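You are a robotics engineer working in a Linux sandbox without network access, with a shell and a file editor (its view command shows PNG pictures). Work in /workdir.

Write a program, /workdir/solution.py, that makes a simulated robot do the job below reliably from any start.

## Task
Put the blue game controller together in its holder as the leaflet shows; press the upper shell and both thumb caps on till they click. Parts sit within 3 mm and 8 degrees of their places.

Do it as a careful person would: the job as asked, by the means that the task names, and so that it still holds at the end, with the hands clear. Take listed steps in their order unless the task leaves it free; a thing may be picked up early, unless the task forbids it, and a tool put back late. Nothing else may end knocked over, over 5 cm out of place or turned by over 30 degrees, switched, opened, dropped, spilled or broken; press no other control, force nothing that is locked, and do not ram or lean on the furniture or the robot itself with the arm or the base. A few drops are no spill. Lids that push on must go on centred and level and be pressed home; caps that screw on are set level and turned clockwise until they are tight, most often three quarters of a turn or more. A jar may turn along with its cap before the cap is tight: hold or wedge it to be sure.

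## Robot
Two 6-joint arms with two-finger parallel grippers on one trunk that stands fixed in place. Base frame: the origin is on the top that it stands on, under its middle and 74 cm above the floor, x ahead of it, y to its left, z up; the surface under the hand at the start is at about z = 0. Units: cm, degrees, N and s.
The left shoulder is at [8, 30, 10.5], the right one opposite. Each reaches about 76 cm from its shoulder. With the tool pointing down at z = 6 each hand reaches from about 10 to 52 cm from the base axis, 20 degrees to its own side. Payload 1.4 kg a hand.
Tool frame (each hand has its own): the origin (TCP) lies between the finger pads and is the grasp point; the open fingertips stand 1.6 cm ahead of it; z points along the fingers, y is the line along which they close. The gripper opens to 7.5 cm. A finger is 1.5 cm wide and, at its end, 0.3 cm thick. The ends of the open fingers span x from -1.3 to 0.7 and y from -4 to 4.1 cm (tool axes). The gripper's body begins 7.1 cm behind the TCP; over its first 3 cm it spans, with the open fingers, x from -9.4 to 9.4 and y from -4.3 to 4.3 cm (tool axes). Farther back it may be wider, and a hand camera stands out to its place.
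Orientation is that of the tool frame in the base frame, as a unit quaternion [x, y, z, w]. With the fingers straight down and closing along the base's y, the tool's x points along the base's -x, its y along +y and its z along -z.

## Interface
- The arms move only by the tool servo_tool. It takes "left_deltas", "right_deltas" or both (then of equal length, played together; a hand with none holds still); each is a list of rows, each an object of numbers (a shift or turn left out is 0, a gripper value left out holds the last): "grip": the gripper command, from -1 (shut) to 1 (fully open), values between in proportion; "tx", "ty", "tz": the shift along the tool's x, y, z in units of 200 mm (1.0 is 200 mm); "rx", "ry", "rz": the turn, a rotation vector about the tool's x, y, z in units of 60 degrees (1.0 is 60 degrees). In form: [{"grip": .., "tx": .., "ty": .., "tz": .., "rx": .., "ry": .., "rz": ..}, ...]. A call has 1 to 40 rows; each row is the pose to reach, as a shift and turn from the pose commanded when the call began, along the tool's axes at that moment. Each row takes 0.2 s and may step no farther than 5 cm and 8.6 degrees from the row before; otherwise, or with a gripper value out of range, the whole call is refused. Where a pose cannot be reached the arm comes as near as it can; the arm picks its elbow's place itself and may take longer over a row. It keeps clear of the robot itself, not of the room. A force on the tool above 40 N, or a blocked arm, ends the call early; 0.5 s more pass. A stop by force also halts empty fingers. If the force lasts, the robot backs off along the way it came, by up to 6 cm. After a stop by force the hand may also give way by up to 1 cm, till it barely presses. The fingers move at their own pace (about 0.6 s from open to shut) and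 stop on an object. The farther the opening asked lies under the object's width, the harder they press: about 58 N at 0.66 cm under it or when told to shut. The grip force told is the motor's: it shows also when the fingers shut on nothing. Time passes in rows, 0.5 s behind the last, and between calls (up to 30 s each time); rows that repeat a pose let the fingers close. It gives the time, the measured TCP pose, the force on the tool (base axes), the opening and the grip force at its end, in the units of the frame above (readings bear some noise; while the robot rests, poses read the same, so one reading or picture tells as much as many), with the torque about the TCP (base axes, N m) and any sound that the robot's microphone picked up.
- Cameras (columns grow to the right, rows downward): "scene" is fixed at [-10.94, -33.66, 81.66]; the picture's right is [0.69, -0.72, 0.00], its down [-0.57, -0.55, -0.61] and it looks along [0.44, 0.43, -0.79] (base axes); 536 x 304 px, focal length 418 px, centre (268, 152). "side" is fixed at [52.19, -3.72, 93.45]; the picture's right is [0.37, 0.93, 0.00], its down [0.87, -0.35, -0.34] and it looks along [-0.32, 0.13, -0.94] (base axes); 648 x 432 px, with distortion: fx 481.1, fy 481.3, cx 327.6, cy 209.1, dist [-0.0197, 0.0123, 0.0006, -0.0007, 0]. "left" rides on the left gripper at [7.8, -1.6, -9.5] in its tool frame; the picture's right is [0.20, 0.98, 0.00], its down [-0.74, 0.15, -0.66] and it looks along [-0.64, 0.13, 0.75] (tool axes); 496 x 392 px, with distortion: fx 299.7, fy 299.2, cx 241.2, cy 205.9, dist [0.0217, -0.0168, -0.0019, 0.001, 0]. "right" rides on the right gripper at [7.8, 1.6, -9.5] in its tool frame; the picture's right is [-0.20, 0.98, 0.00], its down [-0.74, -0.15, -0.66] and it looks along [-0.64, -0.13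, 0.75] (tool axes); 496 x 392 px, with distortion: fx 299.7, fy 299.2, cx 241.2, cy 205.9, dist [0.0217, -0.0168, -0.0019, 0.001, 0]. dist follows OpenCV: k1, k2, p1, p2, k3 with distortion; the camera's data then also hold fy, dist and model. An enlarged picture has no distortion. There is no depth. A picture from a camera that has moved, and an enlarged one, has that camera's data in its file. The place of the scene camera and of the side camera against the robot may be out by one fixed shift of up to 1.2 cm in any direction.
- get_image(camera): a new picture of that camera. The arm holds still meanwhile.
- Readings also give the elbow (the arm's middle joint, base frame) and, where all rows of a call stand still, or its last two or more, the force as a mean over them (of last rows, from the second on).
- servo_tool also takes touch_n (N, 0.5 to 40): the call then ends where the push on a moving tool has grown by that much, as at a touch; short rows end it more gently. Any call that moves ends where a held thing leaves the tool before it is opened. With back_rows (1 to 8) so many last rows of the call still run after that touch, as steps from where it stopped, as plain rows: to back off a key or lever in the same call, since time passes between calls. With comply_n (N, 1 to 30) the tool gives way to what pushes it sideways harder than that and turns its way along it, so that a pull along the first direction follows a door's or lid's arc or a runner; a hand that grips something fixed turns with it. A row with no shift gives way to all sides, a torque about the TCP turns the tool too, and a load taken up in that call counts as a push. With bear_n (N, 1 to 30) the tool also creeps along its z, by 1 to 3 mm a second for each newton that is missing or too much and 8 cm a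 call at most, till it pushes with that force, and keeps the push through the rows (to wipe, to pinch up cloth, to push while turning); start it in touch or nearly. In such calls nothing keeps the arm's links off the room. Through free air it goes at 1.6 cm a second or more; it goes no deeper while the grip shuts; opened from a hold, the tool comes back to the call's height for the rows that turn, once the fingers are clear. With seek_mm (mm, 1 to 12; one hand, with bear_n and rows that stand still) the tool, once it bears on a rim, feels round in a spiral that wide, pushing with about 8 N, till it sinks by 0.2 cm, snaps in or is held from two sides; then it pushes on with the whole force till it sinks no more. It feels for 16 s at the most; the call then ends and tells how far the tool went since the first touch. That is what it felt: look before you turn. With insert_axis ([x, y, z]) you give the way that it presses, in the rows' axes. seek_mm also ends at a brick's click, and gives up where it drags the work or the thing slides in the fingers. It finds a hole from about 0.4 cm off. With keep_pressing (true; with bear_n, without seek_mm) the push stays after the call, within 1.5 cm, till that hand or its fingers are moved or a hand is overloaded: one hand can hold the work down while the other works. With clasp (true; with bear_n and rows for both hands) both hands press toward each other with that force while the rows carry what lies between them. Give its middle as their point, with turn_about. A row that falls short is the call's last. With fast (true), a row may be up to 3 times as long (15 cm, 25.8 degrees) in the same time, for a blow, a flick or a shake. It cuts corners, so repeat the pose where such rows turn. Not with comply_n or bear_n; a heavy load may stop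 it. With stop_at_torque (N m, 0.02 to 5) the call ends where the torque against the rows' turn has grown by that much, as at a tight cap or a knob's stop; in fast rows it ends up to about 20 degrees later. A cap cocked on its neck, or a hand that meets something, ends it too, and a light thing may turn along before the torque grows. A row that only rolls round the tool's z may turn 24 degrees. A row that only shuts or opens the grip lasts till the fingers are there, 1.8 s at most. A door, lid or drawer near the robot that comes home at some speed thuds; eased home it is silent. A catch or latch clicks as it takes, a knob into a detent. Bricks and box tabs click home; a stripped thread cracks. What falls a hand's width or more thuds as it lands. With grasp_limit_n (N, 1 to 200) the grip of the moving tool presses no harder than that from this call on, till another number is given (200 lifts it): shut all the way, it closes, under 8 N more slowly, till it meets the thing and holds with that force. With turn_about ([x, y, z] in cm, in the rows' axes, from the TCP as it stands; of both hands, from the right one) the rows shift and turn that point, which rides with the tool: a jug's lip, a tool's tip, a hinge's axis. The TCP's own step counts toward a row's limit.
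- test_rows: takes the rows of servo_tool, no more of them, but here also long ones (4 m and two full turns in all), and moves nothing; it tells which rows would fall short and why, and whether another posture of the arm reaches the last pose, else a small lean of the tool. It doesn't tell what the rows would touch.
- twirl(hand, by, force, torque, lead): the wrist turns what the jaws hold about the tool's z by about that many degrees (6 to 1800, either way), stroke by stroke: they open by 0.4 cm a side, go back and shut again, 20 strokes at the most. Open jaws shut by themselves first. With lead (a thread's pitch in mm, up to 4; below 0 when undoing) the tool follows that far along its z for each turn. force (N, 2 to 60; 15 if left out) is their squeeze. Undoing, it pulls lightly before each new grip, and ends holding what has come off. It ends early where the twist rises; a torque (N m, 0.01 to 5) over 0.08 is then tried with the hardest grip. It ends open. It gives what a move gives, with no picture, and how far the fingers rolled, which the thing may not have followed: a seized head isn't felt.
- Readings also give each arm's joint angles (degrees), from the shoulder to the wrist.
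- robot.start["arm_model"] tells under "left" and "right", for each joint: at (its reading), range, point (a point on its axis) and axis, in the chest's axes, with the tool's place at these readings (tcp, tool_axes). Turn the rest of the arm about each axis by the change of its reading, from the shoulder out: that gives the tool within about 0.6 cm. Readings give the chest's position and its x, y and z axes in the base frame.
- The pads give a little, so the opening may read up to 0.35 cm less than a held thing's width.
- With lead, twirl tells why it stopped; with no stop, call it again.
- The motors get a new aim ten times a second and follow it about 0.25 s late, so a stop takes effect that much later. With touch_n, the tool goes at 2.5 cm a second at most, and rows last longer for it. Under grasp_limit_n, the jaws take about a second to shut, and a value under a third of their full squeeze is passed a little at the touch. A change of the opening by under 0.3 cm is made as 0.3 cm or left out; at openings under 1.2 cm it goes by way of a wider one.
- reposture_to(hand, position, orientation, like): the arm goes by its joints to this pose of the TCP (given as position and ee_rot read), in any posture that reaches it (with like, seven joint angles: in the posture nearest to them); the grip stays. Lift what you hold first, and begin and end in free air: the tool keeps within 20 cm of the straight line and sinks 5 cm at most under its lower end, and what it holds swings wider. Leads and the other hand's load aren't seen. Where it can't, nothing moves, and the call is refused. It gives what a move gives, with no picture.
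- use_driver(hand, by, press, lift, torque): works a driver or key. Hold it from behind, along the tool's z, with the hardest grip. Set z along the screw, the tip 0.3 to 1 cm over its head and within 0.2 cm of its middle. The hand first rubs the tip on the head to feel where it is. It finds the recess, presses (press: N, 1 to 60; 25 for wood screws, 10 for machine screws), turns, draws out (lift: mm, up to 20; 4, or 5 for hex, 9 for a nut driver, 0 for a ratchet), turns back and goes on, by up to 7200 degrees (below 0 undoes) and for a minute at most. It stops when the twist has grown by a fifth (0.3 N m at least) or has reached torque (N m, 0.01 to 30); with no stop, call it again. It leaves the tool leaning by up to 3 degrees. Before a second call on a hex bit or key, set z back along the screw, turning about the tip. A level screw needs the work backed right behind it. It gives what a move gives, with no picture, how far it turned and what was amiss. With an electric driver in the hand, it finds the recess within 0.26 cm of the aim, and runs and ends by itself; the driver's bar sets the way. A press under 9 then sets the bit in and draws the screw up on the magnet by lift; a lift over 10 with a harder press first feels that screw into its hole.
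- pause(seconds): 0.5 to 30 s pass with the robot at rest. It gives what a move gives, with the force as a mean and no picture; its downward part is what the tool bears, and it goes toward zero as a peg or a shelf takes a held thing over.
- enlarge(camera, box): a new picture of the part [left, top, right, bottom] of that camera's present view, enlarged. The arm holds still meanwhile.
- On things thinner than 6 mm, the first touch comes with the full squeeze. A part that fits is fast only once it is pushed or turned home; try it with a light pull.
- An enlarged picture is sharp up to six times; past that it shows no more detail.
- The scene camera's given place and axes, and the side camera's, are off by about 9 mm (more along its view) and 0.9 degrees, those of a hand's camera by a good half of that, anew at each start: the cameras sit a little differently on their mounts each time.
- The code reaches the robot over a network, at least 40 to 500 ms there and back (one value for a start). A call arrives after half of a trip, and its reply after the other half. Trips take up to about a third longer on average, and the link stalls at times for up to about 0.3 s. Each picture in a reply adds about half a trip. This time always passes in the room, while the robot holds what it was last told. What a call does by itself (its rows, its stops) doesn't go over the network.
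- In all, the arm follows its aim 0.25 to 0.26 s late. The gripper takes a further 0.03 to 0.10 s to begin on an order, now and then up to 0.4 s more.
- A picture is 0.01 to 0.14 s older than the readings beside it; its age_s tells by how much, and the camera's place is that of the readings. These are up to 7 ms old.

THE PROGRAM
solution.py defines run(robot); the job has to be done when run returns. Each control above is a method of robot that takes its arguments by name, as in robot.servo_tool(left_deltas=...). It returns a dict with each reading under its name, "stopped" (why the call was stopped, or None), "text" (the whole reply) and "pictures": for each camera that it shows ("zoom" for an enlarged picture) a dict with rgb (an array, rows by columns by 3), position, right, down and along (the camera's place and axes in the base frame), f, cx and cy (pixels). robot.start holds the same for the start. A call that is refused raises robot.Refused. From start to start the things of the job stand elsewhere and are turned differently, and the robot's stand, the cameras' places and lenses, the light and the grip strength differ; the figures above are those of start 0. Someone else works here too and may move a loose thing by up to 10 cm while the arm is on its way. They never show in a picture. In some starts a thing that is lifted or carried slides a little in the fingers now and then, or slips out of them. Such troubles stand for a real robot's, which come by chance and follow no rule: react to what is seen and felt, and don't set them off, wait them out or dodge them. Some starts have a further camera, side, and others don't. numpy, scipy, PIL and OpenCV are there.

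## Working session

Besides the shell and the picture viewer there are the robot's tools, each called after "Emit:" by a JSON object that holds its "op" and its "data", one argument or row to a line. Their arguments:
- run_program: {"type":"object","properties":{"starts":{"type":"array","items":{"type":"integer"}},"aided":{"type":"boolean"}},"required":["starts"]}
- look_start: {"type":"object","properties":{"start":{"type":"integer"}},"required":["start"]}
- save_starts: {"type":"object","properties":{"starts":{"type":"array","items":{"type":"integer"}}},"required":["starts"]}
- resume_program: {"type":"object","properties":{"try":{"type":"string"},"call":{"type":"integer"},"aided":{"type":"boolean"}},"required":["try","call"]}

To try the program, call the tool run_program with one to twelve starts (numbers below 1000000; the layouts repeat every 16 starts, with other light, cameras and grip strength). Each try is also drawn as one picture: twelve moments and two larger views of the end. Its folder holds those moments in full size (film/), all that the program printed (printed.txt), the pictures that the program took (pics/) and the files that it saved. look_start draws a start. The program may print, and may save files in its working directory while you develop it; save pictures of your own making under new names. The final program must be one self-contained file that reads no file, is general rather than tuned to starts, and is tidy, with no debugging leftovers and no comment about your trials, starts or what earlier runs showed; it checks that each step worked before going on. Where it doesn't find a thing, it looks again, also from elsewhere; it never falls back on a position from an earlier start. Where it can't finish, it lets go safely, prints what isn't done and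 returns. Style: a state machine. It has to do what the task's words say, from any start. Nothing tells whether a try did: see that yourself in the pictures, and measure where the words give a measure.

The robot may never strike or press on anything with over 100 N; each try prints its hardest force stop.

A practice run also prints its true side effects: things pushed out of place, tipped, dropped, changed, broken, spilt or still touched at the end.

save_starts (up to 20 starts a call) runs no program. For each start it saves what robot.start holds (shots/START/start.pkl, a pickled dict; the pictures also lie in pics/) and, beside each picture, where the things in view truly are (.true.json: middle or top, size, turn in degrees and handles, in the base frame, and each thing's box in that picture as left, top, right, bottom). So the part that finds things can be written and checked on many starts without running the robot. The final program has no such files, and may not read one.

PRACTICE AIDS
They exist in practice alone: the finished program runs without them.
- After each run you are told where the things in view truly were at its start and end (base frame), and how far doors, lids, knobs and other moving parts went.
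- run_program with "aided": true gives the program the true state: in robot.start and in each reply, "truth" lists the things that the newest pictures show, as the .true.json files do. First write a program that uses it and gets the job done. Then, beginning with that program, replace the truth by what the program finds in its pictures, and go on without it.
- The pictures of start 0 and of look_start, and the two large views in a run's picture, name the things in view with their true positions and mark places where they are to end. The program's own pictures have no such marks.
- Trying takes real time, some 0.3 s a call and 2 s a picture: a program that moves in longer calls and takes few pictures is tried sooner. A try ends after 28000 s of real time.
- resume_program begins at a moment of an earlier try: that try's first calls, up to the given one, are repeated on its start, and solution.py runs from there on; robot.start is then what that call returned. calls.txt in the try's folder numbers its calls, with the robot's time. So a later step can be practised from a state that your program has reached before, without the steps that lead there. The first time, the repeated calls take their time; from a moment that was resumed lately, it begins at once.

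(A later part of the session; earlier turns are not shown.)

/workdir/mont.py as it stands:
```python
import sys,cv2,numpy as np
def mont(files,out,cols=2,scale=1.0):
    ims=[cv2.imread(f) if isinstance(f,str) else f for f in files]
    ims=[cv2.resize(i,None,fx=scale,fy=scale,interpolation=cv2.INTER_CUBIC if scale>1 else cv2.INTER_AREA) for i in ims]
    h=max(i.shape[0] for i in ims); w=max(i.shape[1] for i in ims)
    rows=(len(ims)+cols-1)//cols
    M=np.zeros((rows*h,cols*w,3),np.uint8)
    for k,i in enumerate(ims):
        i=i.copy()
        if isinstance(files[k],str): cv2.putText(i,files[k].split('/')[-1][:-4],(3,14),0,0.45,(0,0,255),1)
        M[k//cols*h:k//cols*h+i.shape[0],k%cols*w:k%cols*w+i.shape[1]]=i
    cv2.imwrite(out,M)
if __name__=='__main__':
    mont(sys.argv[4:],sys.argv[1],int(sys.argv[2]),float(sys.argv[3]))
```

Emit:
{"op": "run_program", "data": {
  "starts": [17,22,48,51,52,53,54,55,58,59,61,62],
  "aided": false
}}

```text
start 17: the program ran to its end; ended at 730 s after 655 calls; force stops 0; side effects: none; picture: runs/043_start17/film.png
truly, at the start (base frame, cm): red rumble motor middle [28.3, 14.8, 1.2], turned -44.0 degrees; yellow rumble motor middle [32.1, 48.1, 1.2], turned 52.0 degrees; battery pack middle [23.5, 31.6, 0.6], turned -59.0 degrees; controller board middle [23.1, 46.5, 1.1], turned 66.0 degrees; cross key middle [39.4, 4.2, 0.9], turned -119.0 degrees; orange key row middle [27.8, -6.2, 0.9], turned 145.0 degrees; upper controller shell middle [19.5, 6.9, 1.0], turned -86.0 degrees; thumb cap middle [45.1, 13.2, 0.9], turned -7.0 degrees; thumb cap middle [48.4, 20.9, 0.9], turned -16.0 degrees; keypad board middle [47.0, -25.0, 2.4], turned -90.0 degrees; lower controller shell middle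 [36.8, 22.0, 1.7], turned -90.0 degrees; key switch middle [33.2, -25.5, 0.8], turned -90.0 degrees; long board rest middle [47.0, -25.0, 0.7], turned -90.0 degrees; keypad case middle [36.2, -40.0, 1.0], turned -90.0 degrees; key switch middle [32.8, -20.5, 0.8], turned -90.0 degrees; small board rest middle [46.5, 41.0, 0.7], turned -90.0 degrees
truly, at the end (base frame, cm): red rumble motor middle [34.3, 28.0, 2.1], turned -15.0 degrees; yellow rumble motor middle [34.3, 16.1, 2.1], turned 51.0 degrees; controller board middle [38.5, 22.0, 3.2], turned -90.0 degrees; cross key middle [37.7, 22.0, 3.2], turned 0.0 degrees; orange key row middle [39.9, 22.1, 3.2], turned -91.0 degrees; upper controller shell middle [36.7, 22.0, 2.8], turned -90.0 degrees; thumb cap middle [38.5, 27.0, 4.3], turned 125.0 degrees; thumb cap middle [38.4, 17.0, 4.3], turned 72.0 degrees; keypad board middle [47.0, -25.0, 2.4], turned -90.0 degrees; lower controller shell middle [36.7, 22.0, 1.7], turned -90.0 degrees; key switch middle [33.2, -25.5, 0.8], turned -90.0 degrees; long board rest middle [47.0, -25.0, 0.7], turned -90.0 degrees; keypad case middle [36.2, -40.0, 1.0], turned -90.0 degrees; small board rest middle [46.5, 41.0, 0.7], turned -90.0 degrees; key switch middle [27.0, -25.5, 0.8], turned -90.0 degrees; key switch middle [27.4, -20.5, 0.8], turned -90.0 degrees
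key row: the held thing left the tool
key row: slipped out of the fingers
key row: the held thing left the tool
key row: slipped out of the fingers
the controller is assembled

start 22: the program ran to its end; ended at 820 s after 724 calls; force stops 0; side effects: none; picture: runs/043_start22/film.png
truly, at the start (base frame, cm): red rumble motor middle [42.4, -2.8, 1.2], turned 23.0 degrees; yellow rumble motor middle [18.1, 19.4, 1.2], turned 71.0 degrees; battery pack middle [36.7, 25.6, 0.6], turned 65.0 degrees; controller board middle [21.2, 9.1, 1.1], turned 73.0 degrees; cross key middle [13.9, 7.4, 0.9], turned 14.0 degrees; orange key row middle [29.2, -12.9, 0.9], turned 34.0 degrees; upper controller shell middle [40.5, -13.9, 1.0], turned -94.0 degrees; thumb cap middle [27.0, -2.1, 0.9], turned 95.0 degrees; thumb cap middle [49.0, 16.3, 0.9], turned -34.0 degrees; small board rest middle [46.5, 31.0, 0.7], turned -90.0 degrees; key switch middle [32.8, -30.5, 0.8], turned -90.0 degrees; key switch middle [33.2, -25.5, 0.8], turned -90.0 degrees; keypad board middle [47.0, -35.0, 2.4], turned -90.0 degrees; key switch middle [33.2, -35.5, 0.8], turned -90.0 degrees; long board rest middle [47.0, -35.0, 0.7], turned -90.0 degrees; key switch middle [27.4, -30.5, 0.8], turned -90.0 degrees
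truly, at the end (base frame, cm): red rumble motor middle [34.3, 17.9, 2.1], turned 85.0 degrees; yellow rumble motor middle [34.3, 6.0, 2.1], turned 61.0 degrees; battery pack middle [38.5, 11.9, 1.5], turned 90.0 degrees; controller board middle [38.5, 11.9, 3.2], turned -91.0 degrees; cross key middle [37.7, 11.9, 3.2], turned 89.0 degrees; orange key row middle [39.9, 11.9, 3.2], turned 89.0 degrees; upper controller shell middle [36.8, 11.9, 2.8], turned -90.0 degrees; thumb cap middle [38.6, 16.9, 4.3], turned 125.0 degrees; thumb cap middle [38.4, 6.9, 4.3], turned 86.0 degrees; small board rest middle [46.5, 31.0, 0.7], turned -90.0 degrees; key switch middle [32.8, -30.5, 0.8], turned -90.0 degrees; key switch middle [33.2, -25.5, 0.8], turned -90.0 degrees; keypad board middle [47.0, -35.0, 2.4], turned -90.0 degrees; key switch middle [33.2, -35.5, 0.8], turned -90.0 degrees; long board rest middle [47.0, -35.0, 0.7], turned -90.0 degrees; key switch middle [27.4, -30.5, 0.8], turned -90.0 degrees
yellow motor: the held thing left the tool
yellow motor: slipped out of the fingers
yellow motor: the held thing left the tool
yellow motor: slipped out of the fingers
the controller is assembled

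start 48: the program ran to its end; ended at 778 s after 610 calls; force stops 0; side effects: none; picture: runs/043_start48/film.png
truly, at the start (base frame, cm): red rumble motor middle [34.8, 17.3, 1.2], turned -2.0 degrees; yellow rumble motor middle [11.7, 13.7, 1.2], turned -55.0 degrees; battery pack middle [35.9, 5.2, 0.6], turned -165.0 degrees; controller board middle [26.3, 35.8, 1.1], turned -5.0 degrees; cross key middle [44.2, -16.1, 0.9], turned -142.0 degrees; orange key row middle [17.3, 4.2, 0.9], turned 3.0 degrees; upper controller shell middle [23.8, -11.8, 1.0], turned -80.0 degrees; thumb cap middle [39.9, 20.4, 0.9], turned -136.0 degrees; thumb cap middle [30.4, 24.6, 0.9], turned -95.0 degrees; small board rest middle [36.5, 31.0, 0.7], turned -90.0 degrees; keypad board middle [37.0, -35.0, 2.4], turned -90.0 degrees; key switch middle [22.8, -30.5, 0.8], turned -90.0 degrees; key switch middle [23.2, -25.5, 0.8], turned -90.0 degrees; key switch middle [23.2, -35.5, 0.8], turned -90.0 degrees; leaflet middle [53.6, 12.0, 13.3], turned -90.0 degrees; lower controller shell middle [26.8, 12.0, 1.7], turned -90.0 degrees
truly, at the end (base frame, cm): red rumble motor middle [24.3, 17.9, 2.1], turned -3.0 degrees; yellow rumble motor middle [24.2, 6.1, 2.1], turned -63.0 degrees; battery pack middle [28.4, 12.0, 1.5], turned -90.0 degrees; controller board middle [28.4, 12.0, 3.2], turned -90.0 degrees; cross key middle [27.6, 12.0, 3.2], turned 0.0 degrees; orange key row middle [29.8, 12.0, 3.2], turned -90.0 degrees; upper controller shell middle [26.7, 12.0, 2.8], turned -90.0 degrees; thumb cap middle [28.4, 7.0, 4.3], turned -46.0 degrees; thumb cap middle [28.4, 17.0, 4.3], turned -113.0 degrees; small board rest middle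 [36.5, 31.0, 0.7], turned -90.0 degrees; keypad board middle [37.0, -35.0, 2.4], turned -90.0 degrees; key switch middle [22.8, -30.5, 0.8], turned -90.0 degrees; key switch middle [23.2, -25.5, 0.8], turned -90.0 degrees; key switch middle [23.2, -35.5, 0.8], turned -90.0 degrees; leaflet middle [53.6, 12.0, 13.3], turned -90.0 degrees; lower controller shell middle [26.7, 12.0, 1.7], turned -90.0 degrees
the controller is assembled

start 51: the program ran to its end; ended at 1161 s after 1073 calls; force stops 0; side effects: none; picture: runs/043_start51/film.png
truly, at the start (base frame, cm): red rumble motor middle [44.0, 24.4, 1.2], turned -179.0 degrees; yellow rumble motor middle [19.0, 31.0, 1.2], turned -131.0 degrees; battery pack middle [22.8, 37.6, 0.6], turned 142.0 degrees; controller board middle [38.4, 38.6, 1.1], turned -171.0 degrees; cross key middle [32.4, 9.0, 0.9], turned -158.0 degrees; orange key row middle [28.2, 29.0, 0.9], turned 64.0 degrees; upper controller shell middle [36.0, -5.1, 1.0], turned 149.0 degrees; thumb cap middle [22.6, 13.1, 0.9], turned 42.0 degrees; thumb cap middle [22.4, 21.5, 0.9], turned -176.0 degrees; lower controller shell middle [36.8, 22.0, 1.7], turned -90.0 degrees; small board rest middle [45.5, 34.5, 0.7], turned -101.0 degrees; keypad board middle [47.0, -25.0, 2.4], turned -90.0 degrees; key switch middle [33.2, -25.5, 0.8], turned -90.0 degrees; long board rest middle [47.0, -25.0, 0.7], turned -90.0 degrees; keypad case middle [36.2, -40.0, 1.0], turned -90.0 degrees; key switch middle [32.8, -20.5, 0.8], turned -90.0 degrees
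truly, at the end (base frame, cm): red rumble motor middle [34.2, 28.0, 2.1], turned -57.0 degrees; yellow rumble motor middle [34.2, 16.1, 2.1], turned 153.0 degrees; battery pack middle [38.5, 22.0, 1.5], turned 90.0 degrees; controller board middle [38.5, 22.0, 3.2], turned -90.0 degrees; cross key middle [32.4, 9.0, 0.9], turned -160.0 degrees; orange key row middle [45.0, 26.0, 0.4], turned -86.0 degrees; upper controller shell middle [36.0, -5.1, 1.0], turned 149.0 degrees; thumb cap middle [22.6, 13.1, 0.9], turned 42.0 degrees; thumb cap middle [22.4, 21.5, 0.9], turned -176.0 degrees; lower controller shell middle [36.7, 22.0, 1.7], turned -90.0 degrees; small board rest middle [45.5, 34.5, 0.7], turned -101.0 degrees; keypad board middle [47.0, -25.0, 2.4], turned -90.0 degrees; key switch middle [33.2, -25.5, 0.8], turned -90.0 degrees; long board rest middle [47.0, -25.0, 0.7], turned -90.0 degrees; keypad case middle [36.2, -40.0, 1.0], turned -90.0 degrees; key switch middle [32.8, -20.5, 0.8], turned -90.0 degrees
red motor: the held thing left the tool
red motor: slipped out of the fingers
key row: the held thing left the tool
key row: slipped out of the fingers
key row: the held thing left the tool
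key row: slipped out of the fingers
key row: the held thing left the tool
key row: slipped out of the fingers
key row: the key row isn't where it was seen
key row: the key row isn't where it was seen
key row: the key row isn't where it was seen
key row: the key row isn't where it was seen
key row: the key row isn't where it was seen
key row: the key row isn't where it was seen
key row: the key row isn't where it was seen
key row: the key row isn't where it was seen
key row: the key row isn't where it was seen
key row: the key row isn't where it was seen
key row: the key row isn't where it was seen
key row: the key row isn't where it was seen
key row: the key row isn't where it was seen
key row: the key row isn't where it was seen
key row: the key row isn't where it was seen
key row: the key row isn't where it was seen
key row: the key row isn't where it was seen
key row: the key row isn't where it was seen
not done: key row, cross key, upper shell, left thumb cap, right thumb cap

start 52: the program ran to its end; ended at 1178 s after 991 calls; force stops 1, the hardest at 40 N; side effects: none; picture: runs/043_start52/film.png
truly, at the start (base frame, cm): red rumble motor middle [39.0, 39.5, 1.2], turned 83.0 degrees; yellow rumble motor middle [21.1, 39.5, 1.2], turned -130.0 degrees; battery pack middle [34.8, 30.7, 0.6], turned -79.0 degrees; controller board middle [36.0, 30.3, 2.2], turned 178.0 degrees; cross key middle [34.5, -3.1, 0.9], turned -56.0 degrees; orange key row middle [27.1, -5.9, 0.9], turned -124.0 degrees; upper controller shell middle [19.7, 13.4, 1.0], turned -172.0 degrees; thumb cap middle [48.1, 7.7, 0.9], turned -91.0 degrees; thumb cap middle [48.7, 20.3, 0.9], turned 156.0 degrees; small board rest middle [46.5, 31.0,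 0.7], turned -90.0 degrees; key switch middle [32.8, -30.5, 0.8], turned -90.0 degrees; keypad board middle [47.0, -35.0, 2.4], turned -90.0 degrees; key switch middle [33.2, -35.5, 0.8], turned -90.0 degrees; long board rest middle [47.0, -35.0, 0.7], turned -90.0 degrees; lower controller shell middle [36.8, 12.0, 1.7], turned -90.0 degrees; keypad case middle [36.2, -50.0, 1.0], turned -90.0 degrees
truly, at the end (base frame, cm): red rumble motor middle [34.3, 17.9, 2.1], turned 137.0 degrees; yellow rumble motor middle [34.3, 6.0, 2.1], turned -167.0 degrees; controller board middle [38.5, 11.9, 3.2], turned -90.0 degrees; cross key middle [37.7, 11.9, 3.2], turned 0.0 degrees; orange key row middle [39.9, 11.9, 3.2], turned -89.0 degrees; upper controller shell middle [36.8, 11.9, 2.8], turned -90.0 degrees; thumb cap middle [38.5, 16.9, 4.3], turned -124.0 degrees; thumb cap middle [38.6, 6.9, 4.3], turned -83.0 degrees; small board rest middle [46.5, 31.0, 0.7], turned -90.0 degrees; key switch middle [32.8, -30.5, 0.8], turned -90.0 degrees; keypad board middle [47.0, -35.0, 2.4], turned -90.0 degrees; key switch middle [33.2, -35.5, 0.8], turned -90.0 degrees; long board rest middle [47.0, -35.0, 0.7], turned -90.0 degrees; lower controller shell middle [36.8, 11.9, 1.7], turned -90.0 degrees; keypad case middle [36.2, -50.0, 1.0], turned -90.0 degrees; leaflet middle [62.6, 15.8, 13.3], turned -89.0 degrees
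red motor: stopped in row 4 (left hand): the held thing left the tool; the commanded pose is now the measured one
red motor: slipped out of the fingers
red motor: no way to fetch the red motor
red motor: the held thing left the tool
red motor: slipped out of the fingers
red motor: the held thing left the tool
red motor: slipped out of the fingers
yellow motor: the yellow motor isn't where it was seen
board: stopped in row 4 (left hand): the held thing left the tool; the commanded pose is now the measured one
board: slipped out of the fingers
cross key: the held thing left the tool
cross key: slipped out of the fingers
upper shell: the held thing left the tool
upper shell: slipped out of the fingers
the controller is assembled

start 53: the program ran to its end; ended at 2968 s after 1562 calls; force stops 0; side effects: gp motor light on the floor; picture: runs/043_start53/film.png
truly, at the start (base frame, cm): red rumble motor middle [12.6, -0.5, 1.2], turned 64.0 degrees; yellow rumble motor middle [25.0, 39.2, 1.2], turned -55.0 degrees; battery pack middle [23.4, 5.5, 0.6], turned 101.0 degrees; controller board middle [44.3, 36.4, 2.0], turned 112.0 degrees; cross key middle [24.7, 17.8, 0.9], turned 168.0 degrees; orange key row middle [59.8, -13.0, 0.9], turned -153.0 degrees; upper controller shell middle [32.6, -8.7, 1.0], turned -107.0 degrees; thumb cap middle [47.0, 5.5, 0.9], turned 83.0 degrees; thumb cap middle [15.6, 7.7, 0.9], turned 145.0 degrees; small board rest middle [44.7, 28.6, 0.7], turned -102.0 degrees; key switch middle [32.8, -30.5, 0.8], turned -90.0 degrees; keypad board middle [47.0, -35.0, 2.4], turned -90.0 degrees; key switch middle [33.2, -35.5, 0.8], turned -90.0 degrees; key switch middle [27.4, -30.5, 0.8], turned -90.0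 degrees; key switch middle [27.0, -35.5, 0.8], turned -90.0 degrees; lower controller shell middle [36.8, 12.0, 1.7], turned -90.0 degrees
truly, at the end (base frame, cm): red rumble motor middle [34.3, 18.0, 2.1], turned 94.0 degrees; battery pack middle [25.3, 10.4, 0.6], turned 120.0 degrees; controller board middle [32.8, 32.8, 1.1], turned -150.0 degrees; cross key middle [24.7, 17.8, 0.9], turned 168.0 degrees; orange key row middle [59.8, -13.0, 0.9], turned -153.0 degrees; upper controller shell middle [20.3, 22.8, 1.0], turned 30.0 degrees; thumb cap middle [47.0, 5.5, 0.9], turned 83.0 degrees; thumb cap middle [15.6, 7.7, 0.9], turned 145.0 degrees; keypad board middle [47.0, -35.0, 2.4], turned -90.0 degrees; key switch middle [32.8, -30.5, 0.8], turned -90.0 degrees; key switch middle [33.2, -35.5, 0.8], turned -90.0 degrees; key switch middle [27.4, -30.5, 0.8], turned -90.0 degrees; key switch middle [27.0, -35.5, 0.8], turned -90.0 degrees; keypad case middle [36.2, -50.0, 1.0], turned -90.0 degrees; lower controller shell middle [36.8, 12.0, 1.7], turned -90.0 degrees; keypad cover middle [27.0, -50.0, 0.6], turned -90.0 degrees
yellow motor: it has shifted in the fingers
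yellow motor: the held thing left the tool
yellow motor: slipped out of the fingers
yellow motor: stopped in row 4 (left hand): the held thing left the tool; the commanded pose is now the measured one
board: slipped out of the fingers
yellow motor: the yellow motor isn't where it was seen
yellow motor: the held thing left the tool
battery: slipped out of the fingers
yellow motor: the upper shell isn't where it was seen
yellow motor: the held thing left the tool
upper shell: slipped out of the fingers
yellow motor: the held thing left the tool
upper shell: slipped out of the fingers
yellow motor: not found
yellow motor: not found

start 54: the program ran to its end; ended at 1739 s after 1161 calls; force stops 0; side effects: none; picture: runs/043_start54/film.png
truly, at the start (base frame, cm): red rumble motor middle [42.4, -2.8, 1.2], turned 23.0 degrees; yellow rumble motor middle [18.1, 19.4, 1.2], turned 71.0 degrees; battery pack middle [36.7, 25.6, 0.6], turned 65.0 degrees; controller board middle [21.2, 9.1, 1.1], turned 73.0 degrees; cross key middle [13.9, 7.4, 0.9], turned 14.0 degrees; orange key row middle [29.2, -12.9, 0.9], turned 34.0 degrees; upper controller shell middle [40.5, -13.9, 1.0], turned -94.0 degrees; thumb cap middle [27.0, -2.1, 0.9], turned 95.0 degrees; thumb cap middle [49.0, 16.3, 0.9], turned -34.0 degrees; small board rest middle [46.5, 31.0, 0.7], turned -90.0 degrees; key switch middle [32.8, -30.5, 0.8], turned -90.0 degrees; key switch middle [33.2, -25.5, 0.8], turned -90.0 degrees; keypad board middle [47.0, -35.0, 2.4], turned -90.0 degrees; key switch middle [33.2, -35.5, 0.8], turned -90.0 degrees; long board rest middle [47.0, -35.0, 0.7], turned -90.0 degrees; key switch middle [27.4, -30.5, 0.8], turned -90.0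 degrees
truly, at the end (base frame, cm): red rumble motor middle [34.3, 17.9, 2.1], turned 107.0 degrees; yellow rumble motor middle [34.3, 6.0, 2.1], turned -33.0 degrees; battery pack middle [38.5, 12.0, 1.5], turned 90.0 degrees; controller board middle [38.5, 11.9, 3.2], turned -90.0 degrees; cross key middle [37.6, 11.8, 3.2], turned 91.0 degrees; orange key row middle [39.9, 11.9, 3.2], turned 90.0 degrees; upper controller shell middle [36.8, 11.9, 2.8], turned -90.0 degrees; thumb cap middle [38.5, 16.9, 4.3], turned 128.0 degrees; thumb cap middle [38.5, 6.9, 4.3], turned 80.0 degrees; key switch middle [32.8, -30.5, 0.8], turned -90.0 degrees; small board rest middle [46.5, 31.0, 0.7], turned -90.0 degrees; key switch middle [33.2, -25.5, 0.8], turned -90.0 degrees; keypad board middle [47.0, -35.0, 2.4], turned -90.0 degrees; key switch middle [33.2, -35.5, 0.8], turned -90.0 degrees; long board rest middle [47.0, -35.0, 0.7], turned -90.0 degrees; key switch middle [27.4, -30.5, 0.8], turned -90.0 degrees
red motor: the held thing left the tool
red motor: slipped out of the fingers
red motor: the held thing left the tool
red motor: slipped out of the fingers
board: the held thing left the tool
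board: slipped out of the fingers
yellow motor: knocked out of its place
yellow motor: not found
the controller is assembled

start 55: the program ran to its end; ended at 994 s after 787 calls; force stops 0; side effects: none; picture: runs/043_start55/film.png
truly, at the start (base frame, cm): red rumble motor middle [16.6, 0.3, 1.2], turned 105.0 degrees; yellow rumble motor middle [45.6, 20.8, 1.2], turned 177.0 degrees; battery pack middle [30.4, 39.7, 0.6], turned -94.0 degrees; controller board middle [18.3, 30.5, 1.1], turned -88.0 degrees; cross key middle [13.1, 24.4, 0.9], turned -93.0 degrees; orange key row middle [28.1, 10.0, 0.9], turned -105.0 degrees; upper controller shell middle [35.4, -6.4, 1.0], turned -86.0 degrees; thumb cap middle [37.1, -23.3, 0.9], turned -83.0 degrees; thumb cap middle [23.3, -9.0, 0.9], turned 172.0 degrees; small board rest middle [46.5, 31.0, 0.7], turned -90.0 degrees; keypad board middle [47.0, -35.0, 2.4], turned -90.0 degrees; key switch middle [33.2, -25.5, 0.8], turned -90.0 degrees; key switch middle [33.2, -35.5, 0.8], turned -90.0 degrees; key switch middle [27.4, -30.5, 0.8], turned -90.0 degrees; lower controller shell middle [36.8, 12.0, 1.7], turned -90.0 degrees; keypad case middle [36.2, -50.0, 1.0], turned -90.0 degrees
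truly, at the end (base frame, cm): red rumble motor middle [34.3, 18.0, 2.1], turned 159.0 degrees; yellow rumble motor middle [34.3, 6.1, 2.1], turned 64.0 degrees; battery pack middle [38.5, 12.1, 1.5], turned -90.0 degrees; controller board middle [38.4, 12.0, 3.2], turned -90.0 degrees; cross key middle [37.6, 12.1, 3.2], turned 0.0 degrees; orange key row middle [39.8, 12.0, 3.2], turned -90.0 degrees; upper controller shell middle [36.7, 12.1, 2.8], turned -90.0 degrees; thumb cap middle [38.4, 7.0, 4.3], turned 51.0 degrees; thumb cap middle [38.4, 17.0, 4.3], turned 127.0 degrees; small board rest middle [46.5, 31.0, 0.7], turned -90.0 degrees; key switch middle [33.2, -25.5, 0.8], turned -90.0 degrees; keypad board middle [47.0, -35.0, 2.4], turned -90.0 degrees; key switch middle [33.2, -35.5, 0.8], turned -90.0 degrees; long board rest middle [47.0, -35.0, 0.7], turned -90.0 degrees; key switch middle [27.4, -30.5, 0.8], turned -90.0 degrees; lower controller shell middle [36.7, 12.1, 1.7], turned -90.0 degrees
red motor: the held thing left the tool
red motor: slipped out of the fingers
red motor: the held thing left the tool
red motor: slipped out of the fingers
yellow motor: the held thing left the tool
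yellow motor: slipped out of the fingers
battery: the held thing left the tool
battery: slipped out of the fingers
the controller is assembled

start 58: the program ran to its end; ended at 2121 s after 851 calls; force stops 0; side effects: none; picture: runs/043_start58/film.png
truly, at the start (base frame, cm): red rumble motor middle [18.4, -0.4, 1.2], turned 168.0 degrees; yellow rumble motor middle [41.9, 26.0, 1.2], turned 65.0 degrees; battery pack middle [16.9, 14.2, 0.6], turned -94.0 degrees; controller board middle [54.5, 40.7, 1.1], turned 159.0 degrees; cross key middle [25.1, -4.7, 0.9], turned 128.0 degrees; orange key row middle [44.7, 4.5, 0.9], turned -128.0 degrees; upper controller shell middle [35.8, -9.6, 1.0], turned -99.0 degrees; thumb cap middle [20.7, 21.2, 0.9], turned 47.0 degrees; thumb cap middle [45.7, -1.4, 0.9], turned 115.0 degrees; key switch middle [32.8, -30.5, 0.8], turned -90.0 degrees; keypad board middle [47.0, -35.0, 2.4], turned -90.0 degrees; key switch middle [33.2, -25.5, 0.8], turned -90.0 degrees; key switch middle [33.2, -35.5, 0.8], turned -90.0 degrees; long board rest middle [47.0, -35.0, 0.7], turned -90.0 degrees; small board rest middle [49.5, 33.1, 0.7], turned -89.0 degrees; key switch middle [27.4, -30.5, 0.8], turned -90.0 degrees
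truly, at the end (base frame, cm): red rumble motor middle [34.2, 18.0, 2.1], turned -148.0 degrees; yellow rumble motor middle [34.3, 6.2, 2.1], turned 36.0 degrees; controller board middle [38.4, 12.1, 3.2], turned -90.0 degrees; cross key middle [37.9, 9.8, 3.4], turned 146.0 degrees; orange key row middle [39.9, 12.1, 3.2], turned -91.0 degrees; upper controller shell middle [20.7, -1.3, 1.0], turned -88.0 degrees; thumb cap middle [20.7, 21.2, 0.9], turned 47.0 degrees; thumb cap middle [45.7, -1.4, 0.9], turned 115.0 degrees; key switch middle [32.8, -30.5, 0.8], turned -90.0 degrees; key switch middle [33.2, -25.5, 0.8], turned -90.0 degrees; keypad board middle [47.0, -35.0, 2.4], turned -90.0 degrees; key switch middle [33.2, -35.5, 0.8], turned -90.0 degrees; long board rest middle [47.0, -35.0, 0.7], turned -90.0 degrees; lower controller shell middle [36.7, 12.1, 1.7], turned -90.0 degrees; key switch middle [27.4, -30.5, 0.8], turned -90.0 degrees; key switch middle [27.0, -25.5, 0.8], turned -90.0 degrees
cross key: the held thing left the tool
cross key: slipped out of the fingers
cross key: the cross key isn't where it was seen
cross key: the cross key isn't where it was seen
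cross key: not found
cross key: the cross key isn't where it was seen
cross key: not found
cross key: the cross key isn't where it was seen
cross key: not found
not done: cross key, upper shell, left thumb cap, right thumb cap

start 59: the program ran to its end; ended at 2343 s after 1231 calls; force stops 0; side effects: none; picture: runs/043_start59/film.png
truly, at the start (base frame, cm): red rumble motor middle [13.5, 57.3, 1.2], turned -106.0 degrees; yellow rumble motor middle [38.7, 54.0, 1.2], turned 92.0 degrees; battery pack middle [21.2, 47.1, 0.6], turned -157.0 degrees; controller board middle [33.4, 65.6, 1.1], turned -143.0 degrees; cross key middle [27.4, 34.0, 0.9], turned 126.0 degrees; orange key row middle [17.7, 20.7, 0.9], turned 35.0 degrees; upper controller shell middle [36.4, 18.0, 1.0], turned 150.0 degrees; thumb cap middle [49.8, 46.8, 0.9], turned 6.0 degrees; thumb cap middle [17.9, 37.5, 0.9], turned -47.0 degrees; keypad case middle [36.2, -20.0, 1.0], turned -90.0 degrees; keypad battery middle [46.5, -43.5, 0.5], turned -90.0 degrees; small board rest middle [40.3, 62.3, 0.7], turned -72.0 degrees; leaflet middle [63.6, -20.0, 13.3], turned -90.0 degrees; key switch middle [33.2, -5.5, 0.8], turned -90.0 degrees; keypad board middle [47.0, -5.0, 2.4], turned -90.0 degrees; long board rest middle [47.0, -5.0, 0.7], turned -90.0 degrees
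truly, at the end (base frame, cm): red rumble motor middle [34.4, 47.9, 2.1], turned -152.0 degrees; yellow rumble motor middle [36.8, 48.2, 1.9], turned 70.0 degrees; battery pack middle [25.1, 45.1, 0.6], turned 90.0 degrees; controller board middle [20.0, 55.4, 1.1], turned 0.0 degrees; cross key middle [27.4, 34.0, 0.9], turned 126.0 degrees; orange key row middle [17.7, 20.7, 0.9], turned 35.0 degrees; upper controller shell middle [17.2, 7.0, 1.0], turned 90.0 degrees; thumb cap middle [49.8, 46.8, 0.9], turned 6.0 degrees; thumb cap middle [17.9, 37.5, 0.9], turned -47.0 degrees; lower controller shell middle [36.8, 41.9, 1.7], turned -90.0 degrees; keypad case middle [36.2, -20.0, 1.0], turned -90.0 degrees; leaflet middle [62.8, 40.2, 13.3], turned -91.0 degrees; keypad battery middle [46.5, -43.5, 0.5], turned -90.0 degrees; thumb cap rest middle [49.0, 25.0, 0.7], turned -90.0 degrees; small board rest middle [40.3, 62.2, 0.7], turned -71.0 degrees; leaflet middle [63.6, -20.0, 13.3], turned -90.0 degrees
yellow motor: the held thing left the tool
yellow motor: slipped out of the fingers
yellow motor: the yellow motor isn't where it was seen
yellow motor: the held thing left the tool
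battery: slipped out of the fingers
yellow motor: the held thing left the tool
battery: slipped out of the fingers
yellow motor: the held thing left the tool
board: slipped out of the fingers
yellow motor: not found
yellow motor: the yellow motor isn't where it was seen
yellow motor: not found
yellow motor: the yellow motor isn't where it was seen
yellow motor: not found
not done: yellow motor, battery, board, key row, cross key, upper shell, left thumb cap, right thumb cap

start 61: the program ran to its end; ended at 702 s after 702 calls; force stops 0; side effects: none; picture: runs/043_start61/film.png
truly, at the start (base frame, cm): red rumble motor middle [28.4, 47.9, 1.2], turned 146.0 degrees; yellow rumble motor middle [16.1, 45.5, 1.2], turned 161.0 degrees; battery pack middle [16.8, 38.8, 0.6], turned -160.0 degrees; controller board middle [33.9, 35.9, 1.1], turned -171.0 degrees; cross key middle [27.1, 14.1, 0.9], turned 20.0 degrees; orange key row middle [24.8, 24.4, 0.9], turned 169.0 degrees; upper controller shell middle [30.1, -0.5, 1.0], turned -117.0 degrees; thumb cap middle [16.7, 17.0, 0.9], turned -53.0 degrees; thumb cap middle [26.2, 19.6, 0.9], turned -64.0 degrees; keypad board middle [47.0, -25.0, 2.4], turned -90.0 degrees; lower controller shell middle [36.8, 22.0, 1.7], turned -90.0 degrees; key switch middle [33.2, -25.5, 0.8], turned -90.0 degrees; long board rest middle [47.0, -25.0, 0.7], turned -90.0 degrees; keypad case middle [36.2, -40.0, 1.0], turned -90.0 degrees; key switch middle [32.8, -20.5, 0.8], turned -90.0 degrees; small board rest middle [46.5, 41.0, 0.7], turned -90.0 degrees
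truly, at the end (base frame, cm): red rumble motor middle [34.3, 28.0, 2.1], turned 171.0 degrees; controller board middle [38.5, 22.0, 3.2], turned -90.0 degrees; cross key middle [37.6, 22.0, 3.2], turned 90.0 degrees; orange key row middle [39.9, 22.0, 3.2], turned 90.0 degrees; upper controller shell middle [36.8, 22.0, 2.8], turned -90.0 degrees; thumb cap middle [38.5, 27.0, 4.3], turned -23.0 degrees; thumb cap middle [38.5, 17.0, 4.3], turned -65.0 degrees; lower controller shell middle [36.8, 22.0, 1.7], turned -90.0 degrees; keypad board middle [47.0, -25.0, 2.4], turned -90.0 degrees; key switch middle [33.2, -25.5, 0.8], turned -90.0 degrees; long board rest middle [47.0, -25.0, 0.7], turned -90.0 degrees; keypad case middle [36.2, -40.0, 1.0], turned -90.0 degrees; key switch middle [32.8, -20.5, 0.8], turned -90.0 degrees; small board rest middle [46.5, 41.0, 0.7], turned -90.0 degrees; key switch middle [27.0, -25.5, 0.8], turned -90.0 degrees; key switch middle [27.4, -20.5, 0.8], turned -90.0 degrees
board: the fingers stand 1.7 cm apart, not 2.4
board: slipped out of the fingers
board: stopped in row 10 (left hand): the held thing left the tool; the commanded pose is now the measured one
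board: slipped out of the fingers
upper shell: the held thing left the tool
upper shell: slipped out of the fingers
the controller is assembled

start 62: the program ran to its end; ended at 1653 s after 969 calls; force stops 0; side effects: none; picture: runs/043_start62/film.png
truly, at the start (base frame, cm): red rumble motor middle [23.6, 7.5, 1.2], turned 67.0 degrees; yellow rumble motor middle [28.5, 33.9, 1.2], turned -85.0 degrees; battery pack middle [17.2, 17.7, 0.6], turned -85.0 degrees; controller board middle [37.7, 30.8, 1.1], turned -180.0 degrees; cross key middle [14.5, 1.6, 0.9], turned -145.0 degrees; orange key row middle [45.6, 7.5, 0.9], turned 1.0 degrees; upper controller shell middle [38.6, -7.8, 1.0], turned 89.0 degrees; thumb cap middle [29.3, -4.7, 0.9], turned 112.0 degrees; thumb cap middle [23.9, 0.6, 0.9], turned -120.0 degrees; keypad board middle [47.0, -30.0, 2.4], turned -90.0 degrees; long board rest middle [47.0, -30.0, 0.7], turned -90.0 degrees; key switch middle [32.8, -25.5, 0.8], turned -90.0 degrees; small board rest middle [46.5, 36.0, 0.7], turned -90.0 degrees; lower controller shell middle [36.8, 17.0, 1.7], turned -90.0 degrees; key switch middle [27.4, -25.5, 0.8], turned -90.0 degrees; keypad case middle [36.2, -45.0, 1.0], turned -90.0 degrees
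truly, at the end (base frame, cm): controller board middle [38.5, 17.0, 3.2], turned -90.0 degrees; cross key middle [37.7, 16.9, 3.2], turned -90.0 degrees; orange key row middle [40.0, 17.0, 3.2], turned -90.0 degrees; upper controller shell middle [36.8, 17.0, 2.8], turned -90.0 degrees; thumb cap middle [29.3, -4.7, 0.9], turned 112.0 degrees; thumb cap middle [28.5, 19.2, 0.9], turned 164.0 degrees; keypad board middle [47.0, -30.0, 2.4], turned -90.0 degrees; key switch middle [33.2, -30.5, 0.8], turned -90.0 degrees; long board rest middle [47.0, -30.0, 0.7], turned -90.0 degrees; key switch middle [32.8, -25.5, 0.8], turned -90.0 degrees; key switch middle [27.4, -25.5, 0.8], turned -90.0 degrees; lower controller shell middle [36.8, 17.0, 1.7], turned -90.0 degrees; keypad case middle [36.2, -45.0, 1.0], turned -90.0 degrees; leaflet middle [63.6, -45.0, 13.3], turned -90.0 degrees; small board rest middle [46.5, 36.0, 0.7], turned -90.0 degrees; thumb cap rest middle [49.0, 0.0, 0.7], turned -90.0 degrees
cross key: the held thing left the tool
cross key: slipped out of the fingers
cross key: the held thing left the tool
cross key: slipped out of the fingers
upper shell: stopped in row 5 (left hand): the held thing left the tool; the commanded pose is now the measured one
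upper shell: slipped out of the fingers
left thumb cap: the held thing left the tool
left thumb cap: slipped out of the fingers
left thumb cap: no way to fetch the left thumb cap
left thumb cap: the fingers didn't get hold of the left thumb cap
left thumb cap: the left thumb cap isn't where it was seen
left thumb cap: the left thumb cap isn't where it was seen
left thumb cap: no way to fetch the left thumb cap
left thumb cap: no way to fetch the left thumb cap
left thumb cap: the left thumb cap isn't where it was seen
left thumb cap: no way to fetch the left thumb cap
left thumb cap: the left thumb cap isn't where it was seen
left thumb cap: the left thumb cap isn't where it was seen
left thumb cap: no way to fetch the left thumb cap
left thumb cap: the left thumb cap isn't where it was seen
left thumb cap: no way to fetch the left thumb cap
left thumb cap: the left thumb cap isn't where it was seen
left thumb cap: the left thumb cap isn't where it was seen
left thumb cap: the fingers didn't get hold of the left thumb cap
left thumb cap: no way to fetch the left thumb cap
left thumb cap: no way to fetch the left thumb cap
left thumb cap: no way to fetch the left thumb cap
left thumb cap: no way to fetch the left thumb cap
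not done: left thumb cap, right thumb cap
```

```bash
cd /workdir; for d in runs/038_start34 runs/039_start57 runs/043_start52 runs/043_start53 runs/043_start61 runs/043_start62; do echo "--- $d"; grep -E "== |  move|STOP stopped.*left the|fingers stand|  truth" $d/log.txt | grep -B4 -A2 -E "STOP|fingers stand" | grep -v "== come_down\|== recover\|== approach\|== plan" | sed 's/  */ /g; s/; the commanded.*//' | cut -c1-150; done; grep -h "DROP" runs/043_start5[1389]/log.txt runs/043_start62/log.txt | sed 's/  */ /g'
```

```text
--- runs/038_start34
[196 434s] move left board cost -2.4 (90, 2.4, [0.0, -0.8]) open 4.0 tool yaw -62 tilt 0 from [16.9 -0.19 0. ] tilt 0 spot None AT
[206 441s] == grasp board (t 227)
[209 445s] == carry board (t 230)
[210 447s] STOP stopped in row 6 (left hand): the held thing left the tool
--- runs/039_start57
[149 358s] move left battery cost -1.6 (90, 4.8, [0.0, 0.0]) open 6.4 tool yaw 24 tilt 15 from [46.61 25.52 -0. ] tilt 0 spot (array([35. , 37.5]), -9
[160 366s] == grasp battery (t 165)
[163 370s] == set_aside battery (t 168)
[165 373s] STOP stopped in row 1 (left hand): the held thing left the tool
--
[219 444s] move left board cost -1.4 (90, 2.4, [0.0, -0.8]) open 4.0 tool yaw 85 tilt 0 from [20.92 25.96 -0. ] tilt 0 spot None AT
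[227 454s] == grasp board (t 224)
[230 458s] == carry board (t 227)
[231 460s] STOP stopped in row 6 (left hand): the held thing left the tool
--- runs/043_start52
[81 300s] move left red motor cost 6.7 (60, 1.98, [0.0, 0.0]) open 3.6 tool yaw -15 tilt 0 from [39.11 40.26 -0. ] tilt 0 spot None AT
[92 307s] == grasp red motor (t 131)
[95 311s] STOP stopped in row 4 (left hand): the held thing left the tool
--
[491 1332s] move left board cost -2.4 (90, 2.4, [0.0, -0.8]) open 4.0 tool yaw -90 tilt 0 from [17.38 -2.36 0. ] tilt 0 spot None AT
[501 1340s] == grasp board (t 657)
[504 1345s] STOP stopped in row 4 (left hand): the held thing left the tool
--- runs/043_start53
[378 1473s] move left board cost 0.4 (255, 0.42, [-5, 0]) open 2.4 tool yaw 9 tilt 14 from [44.2 36.09 0.67] tilt 6 spot (array([32.5, 30. ]), 180, 0)
[389 1480s] == grasp yellow motor (t 614)
[392 1484s] STOP stopped in row 4 (left hand): the held thing left the tool
--- runs/043_start61
[199 435s] move left board cost -1.4 (90, 2.4, [0.0, -0.8]) open 4.0 tool yaw -81 tilt 0 from [34.01 36.14 -0. ] tilt 0 spot None AT
[207 442s] == grasp board (t 201)
[210 446s] PRINT board: the fingers stand 1.7 cm apart, not 2.4
[217 449s] STOP stopped in row 1 (left hand): the held thing left the tool
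[217 449s] == search board (t 205)
--
[224 464s] move left board cost -1.2 (90, 2.4, [0.0, -0.8]) open 4.0 tool yaw -89 tilt 0 from [33.58 36.68 -0. ] tilt 0 spot None AT
[233 471s] == grasp board (t 219)
[236 475s] == carry board (t 222)
[237 477s] STOP stopped in row 10 (left hand): the held thing left the tool
--- runs/043_start62
[415 793s] move left upper shell cost -1.9 (0, 5.59, [0.0, 1.8]) open 7.2 tool yaw -30 tilt 0 from [15.31 7.43 -0. ] tilt 0 spot None AT
[423 799s] == grasp upper shell (t 441)
[426 803s] STOP stopped in row 5 (left hand): the held thing left the tool
[77 298s] DROP red motor at [43.63 23.77 4.66] holder frame [-1.64 7. 4.66]
[306 648s] DROP key row at [31.25 27.84 7.02] holder frame [-5.58 -5.42 7.02]
[377 773s] DROP key row at [38.65 28.97 7.08] holder frame [-6.79 1.96 7.08]
[527 997s] DROP key row at [39.73 25.38 7.36] holder frame [-3.21 3.08 7.36]
[227 452s] DROP yellow motor at [34.09 5.96 7.08] holder frame [ 5.81 -2.42 7.08]
[662 2432s] DROP battery at [20.5 3.29 6.26] holder frame [ 8.45 -16.01 6.26]
[1028 3415s] DROP upper shell at [28.29 3.74 5.93] holder frame [ 8.01 -8.22 5.93]
[1188 3848s] DROP upper shell at [23.08 -0.42 7.11] holder frame [ 12.16 -13.43 7.11]
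[285 625s] DROP cross key at [34.98 7.05 7.08] holder frame [ 5.1 -1.73 7.08]
[129 345s] DROP yellow motor at [38.21 45.58 6.47] holder frame [-3.67 1.62 6.47]
[280 1179s] DROP battery at [21.07 46.84 1.75] holder frame [ -4.9 -15.52 1.75]
[402 1762s] DROP battery at [23.74 52.23 6.12] holder frame [-10.29 -12.86 6.12]
[633 2581s] DROP board at [32.86 64.68 3.31] holder frame [-22.76 -3.75 3.31]
[304 597s] DROP cross key at [14.38 1.92 6.73] holder frame [ 15.24 -22.33 6.73]
[332 648s] DROP cross key at [14.17 2.08 6.67] holder frame [ 15.09 -22.55 6.67]
[516 980s] DROP left thumb cap at [28.93 4.47 6.87] holder frame [12.75 -7.78 6.87]
```

```bash
cd /workdir && awk '/DROP key row at \[39.73/{f=1} f' runs/043_start51/log.txt | grep -v "== \|SAYS" | sed 's/ moved.*\]//; s/  */ /g' | cut -c1-170 | head -24; ls runs/043_start51/post*
```

```text
[527 997s] DROP key row at [39.73 25.38 7.36] holder frame [-3.21 3.08 7.36]
[529 1000s] PRINT key row: the held thing left the tool
[536 1004s] PRINT key row: slipped out of the fingers
[538 1010s] #234 sight_holder assembly score 0.69 n 1228 at [36.53 22.13 0.01] yaw -90.5 tilt 0.7 
[539 1029s] #236 locate key row score 0.61 n 337 at [45.79 26.12 0.41] yaw -86.5 tilt 93.2 left
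[544 1037s] #238 sight_seat assembly score 0.63 n 925 at [36.55 22.01 -0.09] yaw -90.5 tilt 0.4 
[544 1037s] #239 sits red motor score 0.74 n 238 at [34.26 28.17 1.03] yaw -90.6 tilt 1.1 
[544 1037s] reckoned off [-0.02 0.03 0.02] shift [ 0.06 0.01 -0.11]
[549 1044s] #240 sight_seat assembly score 0.59 n 1051 at [36.87 22.57 0.02] yaw -90.7 tilt 0.5 
[549 1045s] #241 sits yellow motor score 0.74 n 233 at [34.17 16.33 0.99] yaw -90.6 tilt 1.4 
[549 1045s] reckoned off [-0.01 0.02 0. ] shift [ 0.05 -0.01 -0.09]
[554 1053s] #242 sight_seat assembly score 0.69 n 1298 at [36.59 22.03 -0.06] yaw -90.4 tilt 0.3 
[554 1055s] #243 sits board score 0.67 n 670 at [38.48 22.22 2.12] yaw -90.4 tilt 0.2 
[554 1055s] reckoned off [0.03 0.03 0.03] shift [-0. -0. 0.]
[554 1070s] move left key row cost 24.3 (0, np.float64(5.01), [0.0, 0.0]) open 6.6 tool yaw 3 tilt 43 from [45.79 26.12 0.41] tilt 93 spot (array([37.5 , 37.21]), -179, 2
[557 1083s] #244 locate key row score 0.44 n 289 at [46.18 26.16 -0.19] yaw -88.0 tilt 92.0 left
[557 1083s] PRINT key row: the key row isn't where it was seen
[568 1098s] #245 sight_holder assembly score 0.65 n 1213 at [36.61 22.07 0.03] yaw -90.9 tilt 0.6 
[569 1113s] #246 locate key row score 0.66 n 242 at [45.75 26.14 0.43] yaw -86.9 tilt 92.2 left
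[574 1122s] #247 sight_seat assembly score 0.63 n 968 at [36.62 22.14 -0.11] yaw -90.2 tilt 0.8 
[574 1123s] #248 sits red motor score 0.76 n 237 at [34.26 28.18 1.03] yaw -90.6 tilt 1.1 
[574 1123s] reckoned off [-0.02 0.03 0.01] shift [ 0.06 0.01 -0.11]
[579 1131s] #249 sight_seat assembly score 0.58 n 1051 at [36.83 22.45 -0.01] yaw -91.0 tilt 0.4 
[579 1132s] #250 sits yellow motor score 0.73 n 238 at [34.17 16.34 1. ] yaw -90.6 tilt 1.4 
runs/043_start51/post0085.jpg
runs/043_start51/post0314.jpg
runs/043_start51/post0385.jpg
runs/043_start51/post0535.jpg
runs/043_start51/post0563.jpg
runs/043_start51/post0593.jpg
runs/043_start51/post0623.jpg
runs/043_start51/post0653.jpg
runs/043_start51/post0683.jpg
runs/043_start51/post0713.jpg
runs/043_start51/post0743.jpg
runs/043_start51/post0773.jpg
runs/043_start51/post0803.jpg
runs/043_start51/post0833.jpg
runs/043_start51/post0863.jpg
runs/043_start51/post0893.jpg
runs/043_start51/post0923.jpg
runs/043_start51/post0953.jpg
runs/043_start51/post0983.jpg
runs/043_start51/post1013.jpg
runs/043_start51/post1043.jpg
runs/043_start51/post1073.jpg
```

```bash
cd /workdir && grep "locate" runs/043_start51/log.txt | tail -8 | cut -c1-120; awk '/DROP cross key/{f=1} f' runs/043_start58/log.txt | grep "locate\|PRINT\|move " | sed 's/ moved.*\]//; s/  */ /g' | cut -c1-130 | head -22; python3 mont.py /tmp/m.png 4 1 runs/043_start51/f/236_*jpg runs/043_start51/f/244_*jpg runs/043_start51/f/246_*jpg $(ls runs/043_start51/f/*locate*jpg | tail -1)
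```

```text
[959 2033s]    #363 locate key row score 0.65 n 236 at [45.76 26.14  0.41] yaw -86.9 tilt 92.3 moved [ 1.76  0.6  -2.3  
[977 2072s]    #370 locate key row score 0.36 n 208 at [43.96 26.2  -0.2 ] yaw 87.6 tilt 87.7 moved [ 1.21  0.25 -0.65 -
[989 2096s]    #372 locate key row score 0.64 n 245 at [45.75 26.14  0.43] yaw -86.8 tilt 92.1 moved [ 1.64  0.58 -2.28 
[1007 2130s]    #379 locate key row score 0.44 n 288 at [46.21 26.25 -0.27] yaw -88.6 tilt 92.6 moved [ 1.37  0.22 -0.72
[1019 2154s]    #381 locate key row score 0.64 n 240 at [45.74 26.13  0.44] yaw -86.8 tilt 92.4 moved [ 1.74  0.58 -2.27
[1037 2191s]    #388 locate key row score 0.44 n 291 at [46.21 26.31 -0.24] yaw -88.9 tilt 92.4 moved [ 1.21  0.15 -0.69
[1049 2211s]    #390 locate key row score 0.65 n 247 at [45.75 26.14  0.43] yaw -87.0 tilt 92.7 moved [ 1.75  0.6  -2.28
[1067 2245s]    #397 locate key row score 0.44 n 287 at [46.23 26.21 -0.24] yaw -88.7 tilt 92.1 moved [ 1.19  0.28 -0.69
[287 627s] PRINT cross key: the held thing left the tool
[294 633s] PRINT cross key: slipped out of the fingers
[297 664s] #139 locate cross key score 0.18 n 329 at [48.8 -0.94 0. ] yaw 0.6 tilt 0.0 left
[301 700s] #142 locate cross key score 0.49 n 146 at [34.23 6.27 2.35] yaw 148.3 tilt 170.3 left
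[302 722s] #143 locate cross key score 0.54 n 121 at [38.43 10.64 3.17] yaw 21.6 tilt 101.6 left
[303 744s] #144 locate cross key score 0.50 n 127 at [34.22 6.26 2.25] yaw 148.6 tilt 169.5 left
[304 755s] #145 locate cross key score 0.26 n 216 at [33.22 8.04 1.83] yaw 78.8 tilt 101.4 left
[305 777s] #146 locate cross key score 0.28 n 128 at [39.48 5.86 0.5 ] yaw -135.0 tilt 100.9 left
[306 799s] #147 locate cross key score 0.28 n 188 at [38.5 8.11 3.28] yaw 48.8 tilt 92.3 left
[307 829s] #148 locate cross key score 0.32 n 106 at [36.76 13.06 4.12] yaw 49.9 tilt 95.5 left
[308 852s] #149 locate cross key score 0.29 n 201 at [34.59 18.59 0.36] yaw 45.9 tilt 13.4 left
[309 873s] #150 locate cross key score 0.29 n 172 at [40.05 13.53 3.13] yaw -19.8 tilt 177.5 left
[310 892s] #151 locate cross key score 0.35 n 171 at [34.9 19.01 0.55] yaw -114.1 tilt 172.4 left
[311 916s] #152 locate cross key score 0.29 n 317 at [34.29 18.22 0.75] yaw 22.2 tilt 3.4 left
[312 939s] #153 locate cross key score 0.29 n 226 at [40.22 18.74 1.75] yaw 2.6 tilt 97.5 left
[312 943s] move right cross key cost 20.4 (0, np.float64(2.51), [0.0, 0.0]) open 4.1 tool yaw 68 tilt 43 from [38.43 10.64 3.17] t
[318 967s] #154 locate cross key score 0.32 n 103 at [42.01 17.96 2.69] yaw 36.5 tilt 19.4 right
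[318 967s] PRINT cross key: the cross key isn't where it was seen
[330 1014s] #156 locate cross key score 0.35 n 272 at [34.37 6.2 1.66] yaw 62.8 tilt 23.0 left
[331 1043s] #157 locate cross key score 0.56 n 194 at [38.3 10.63 3.45] yaw 20.7 tilt 101.2 left
[331 1049s] move right cross key cost 20.1 (0, np.float64(2.51), [0.0, 0.0]) open 4.1 tool yaw 67 tilt 43 from [38.3 10.63 3.45] t
[337 1075s] #158 locate cross key score 0.33 n 134 at [38.65 14.73 3.73] yaw 22.4 tilt 91.1 right
```

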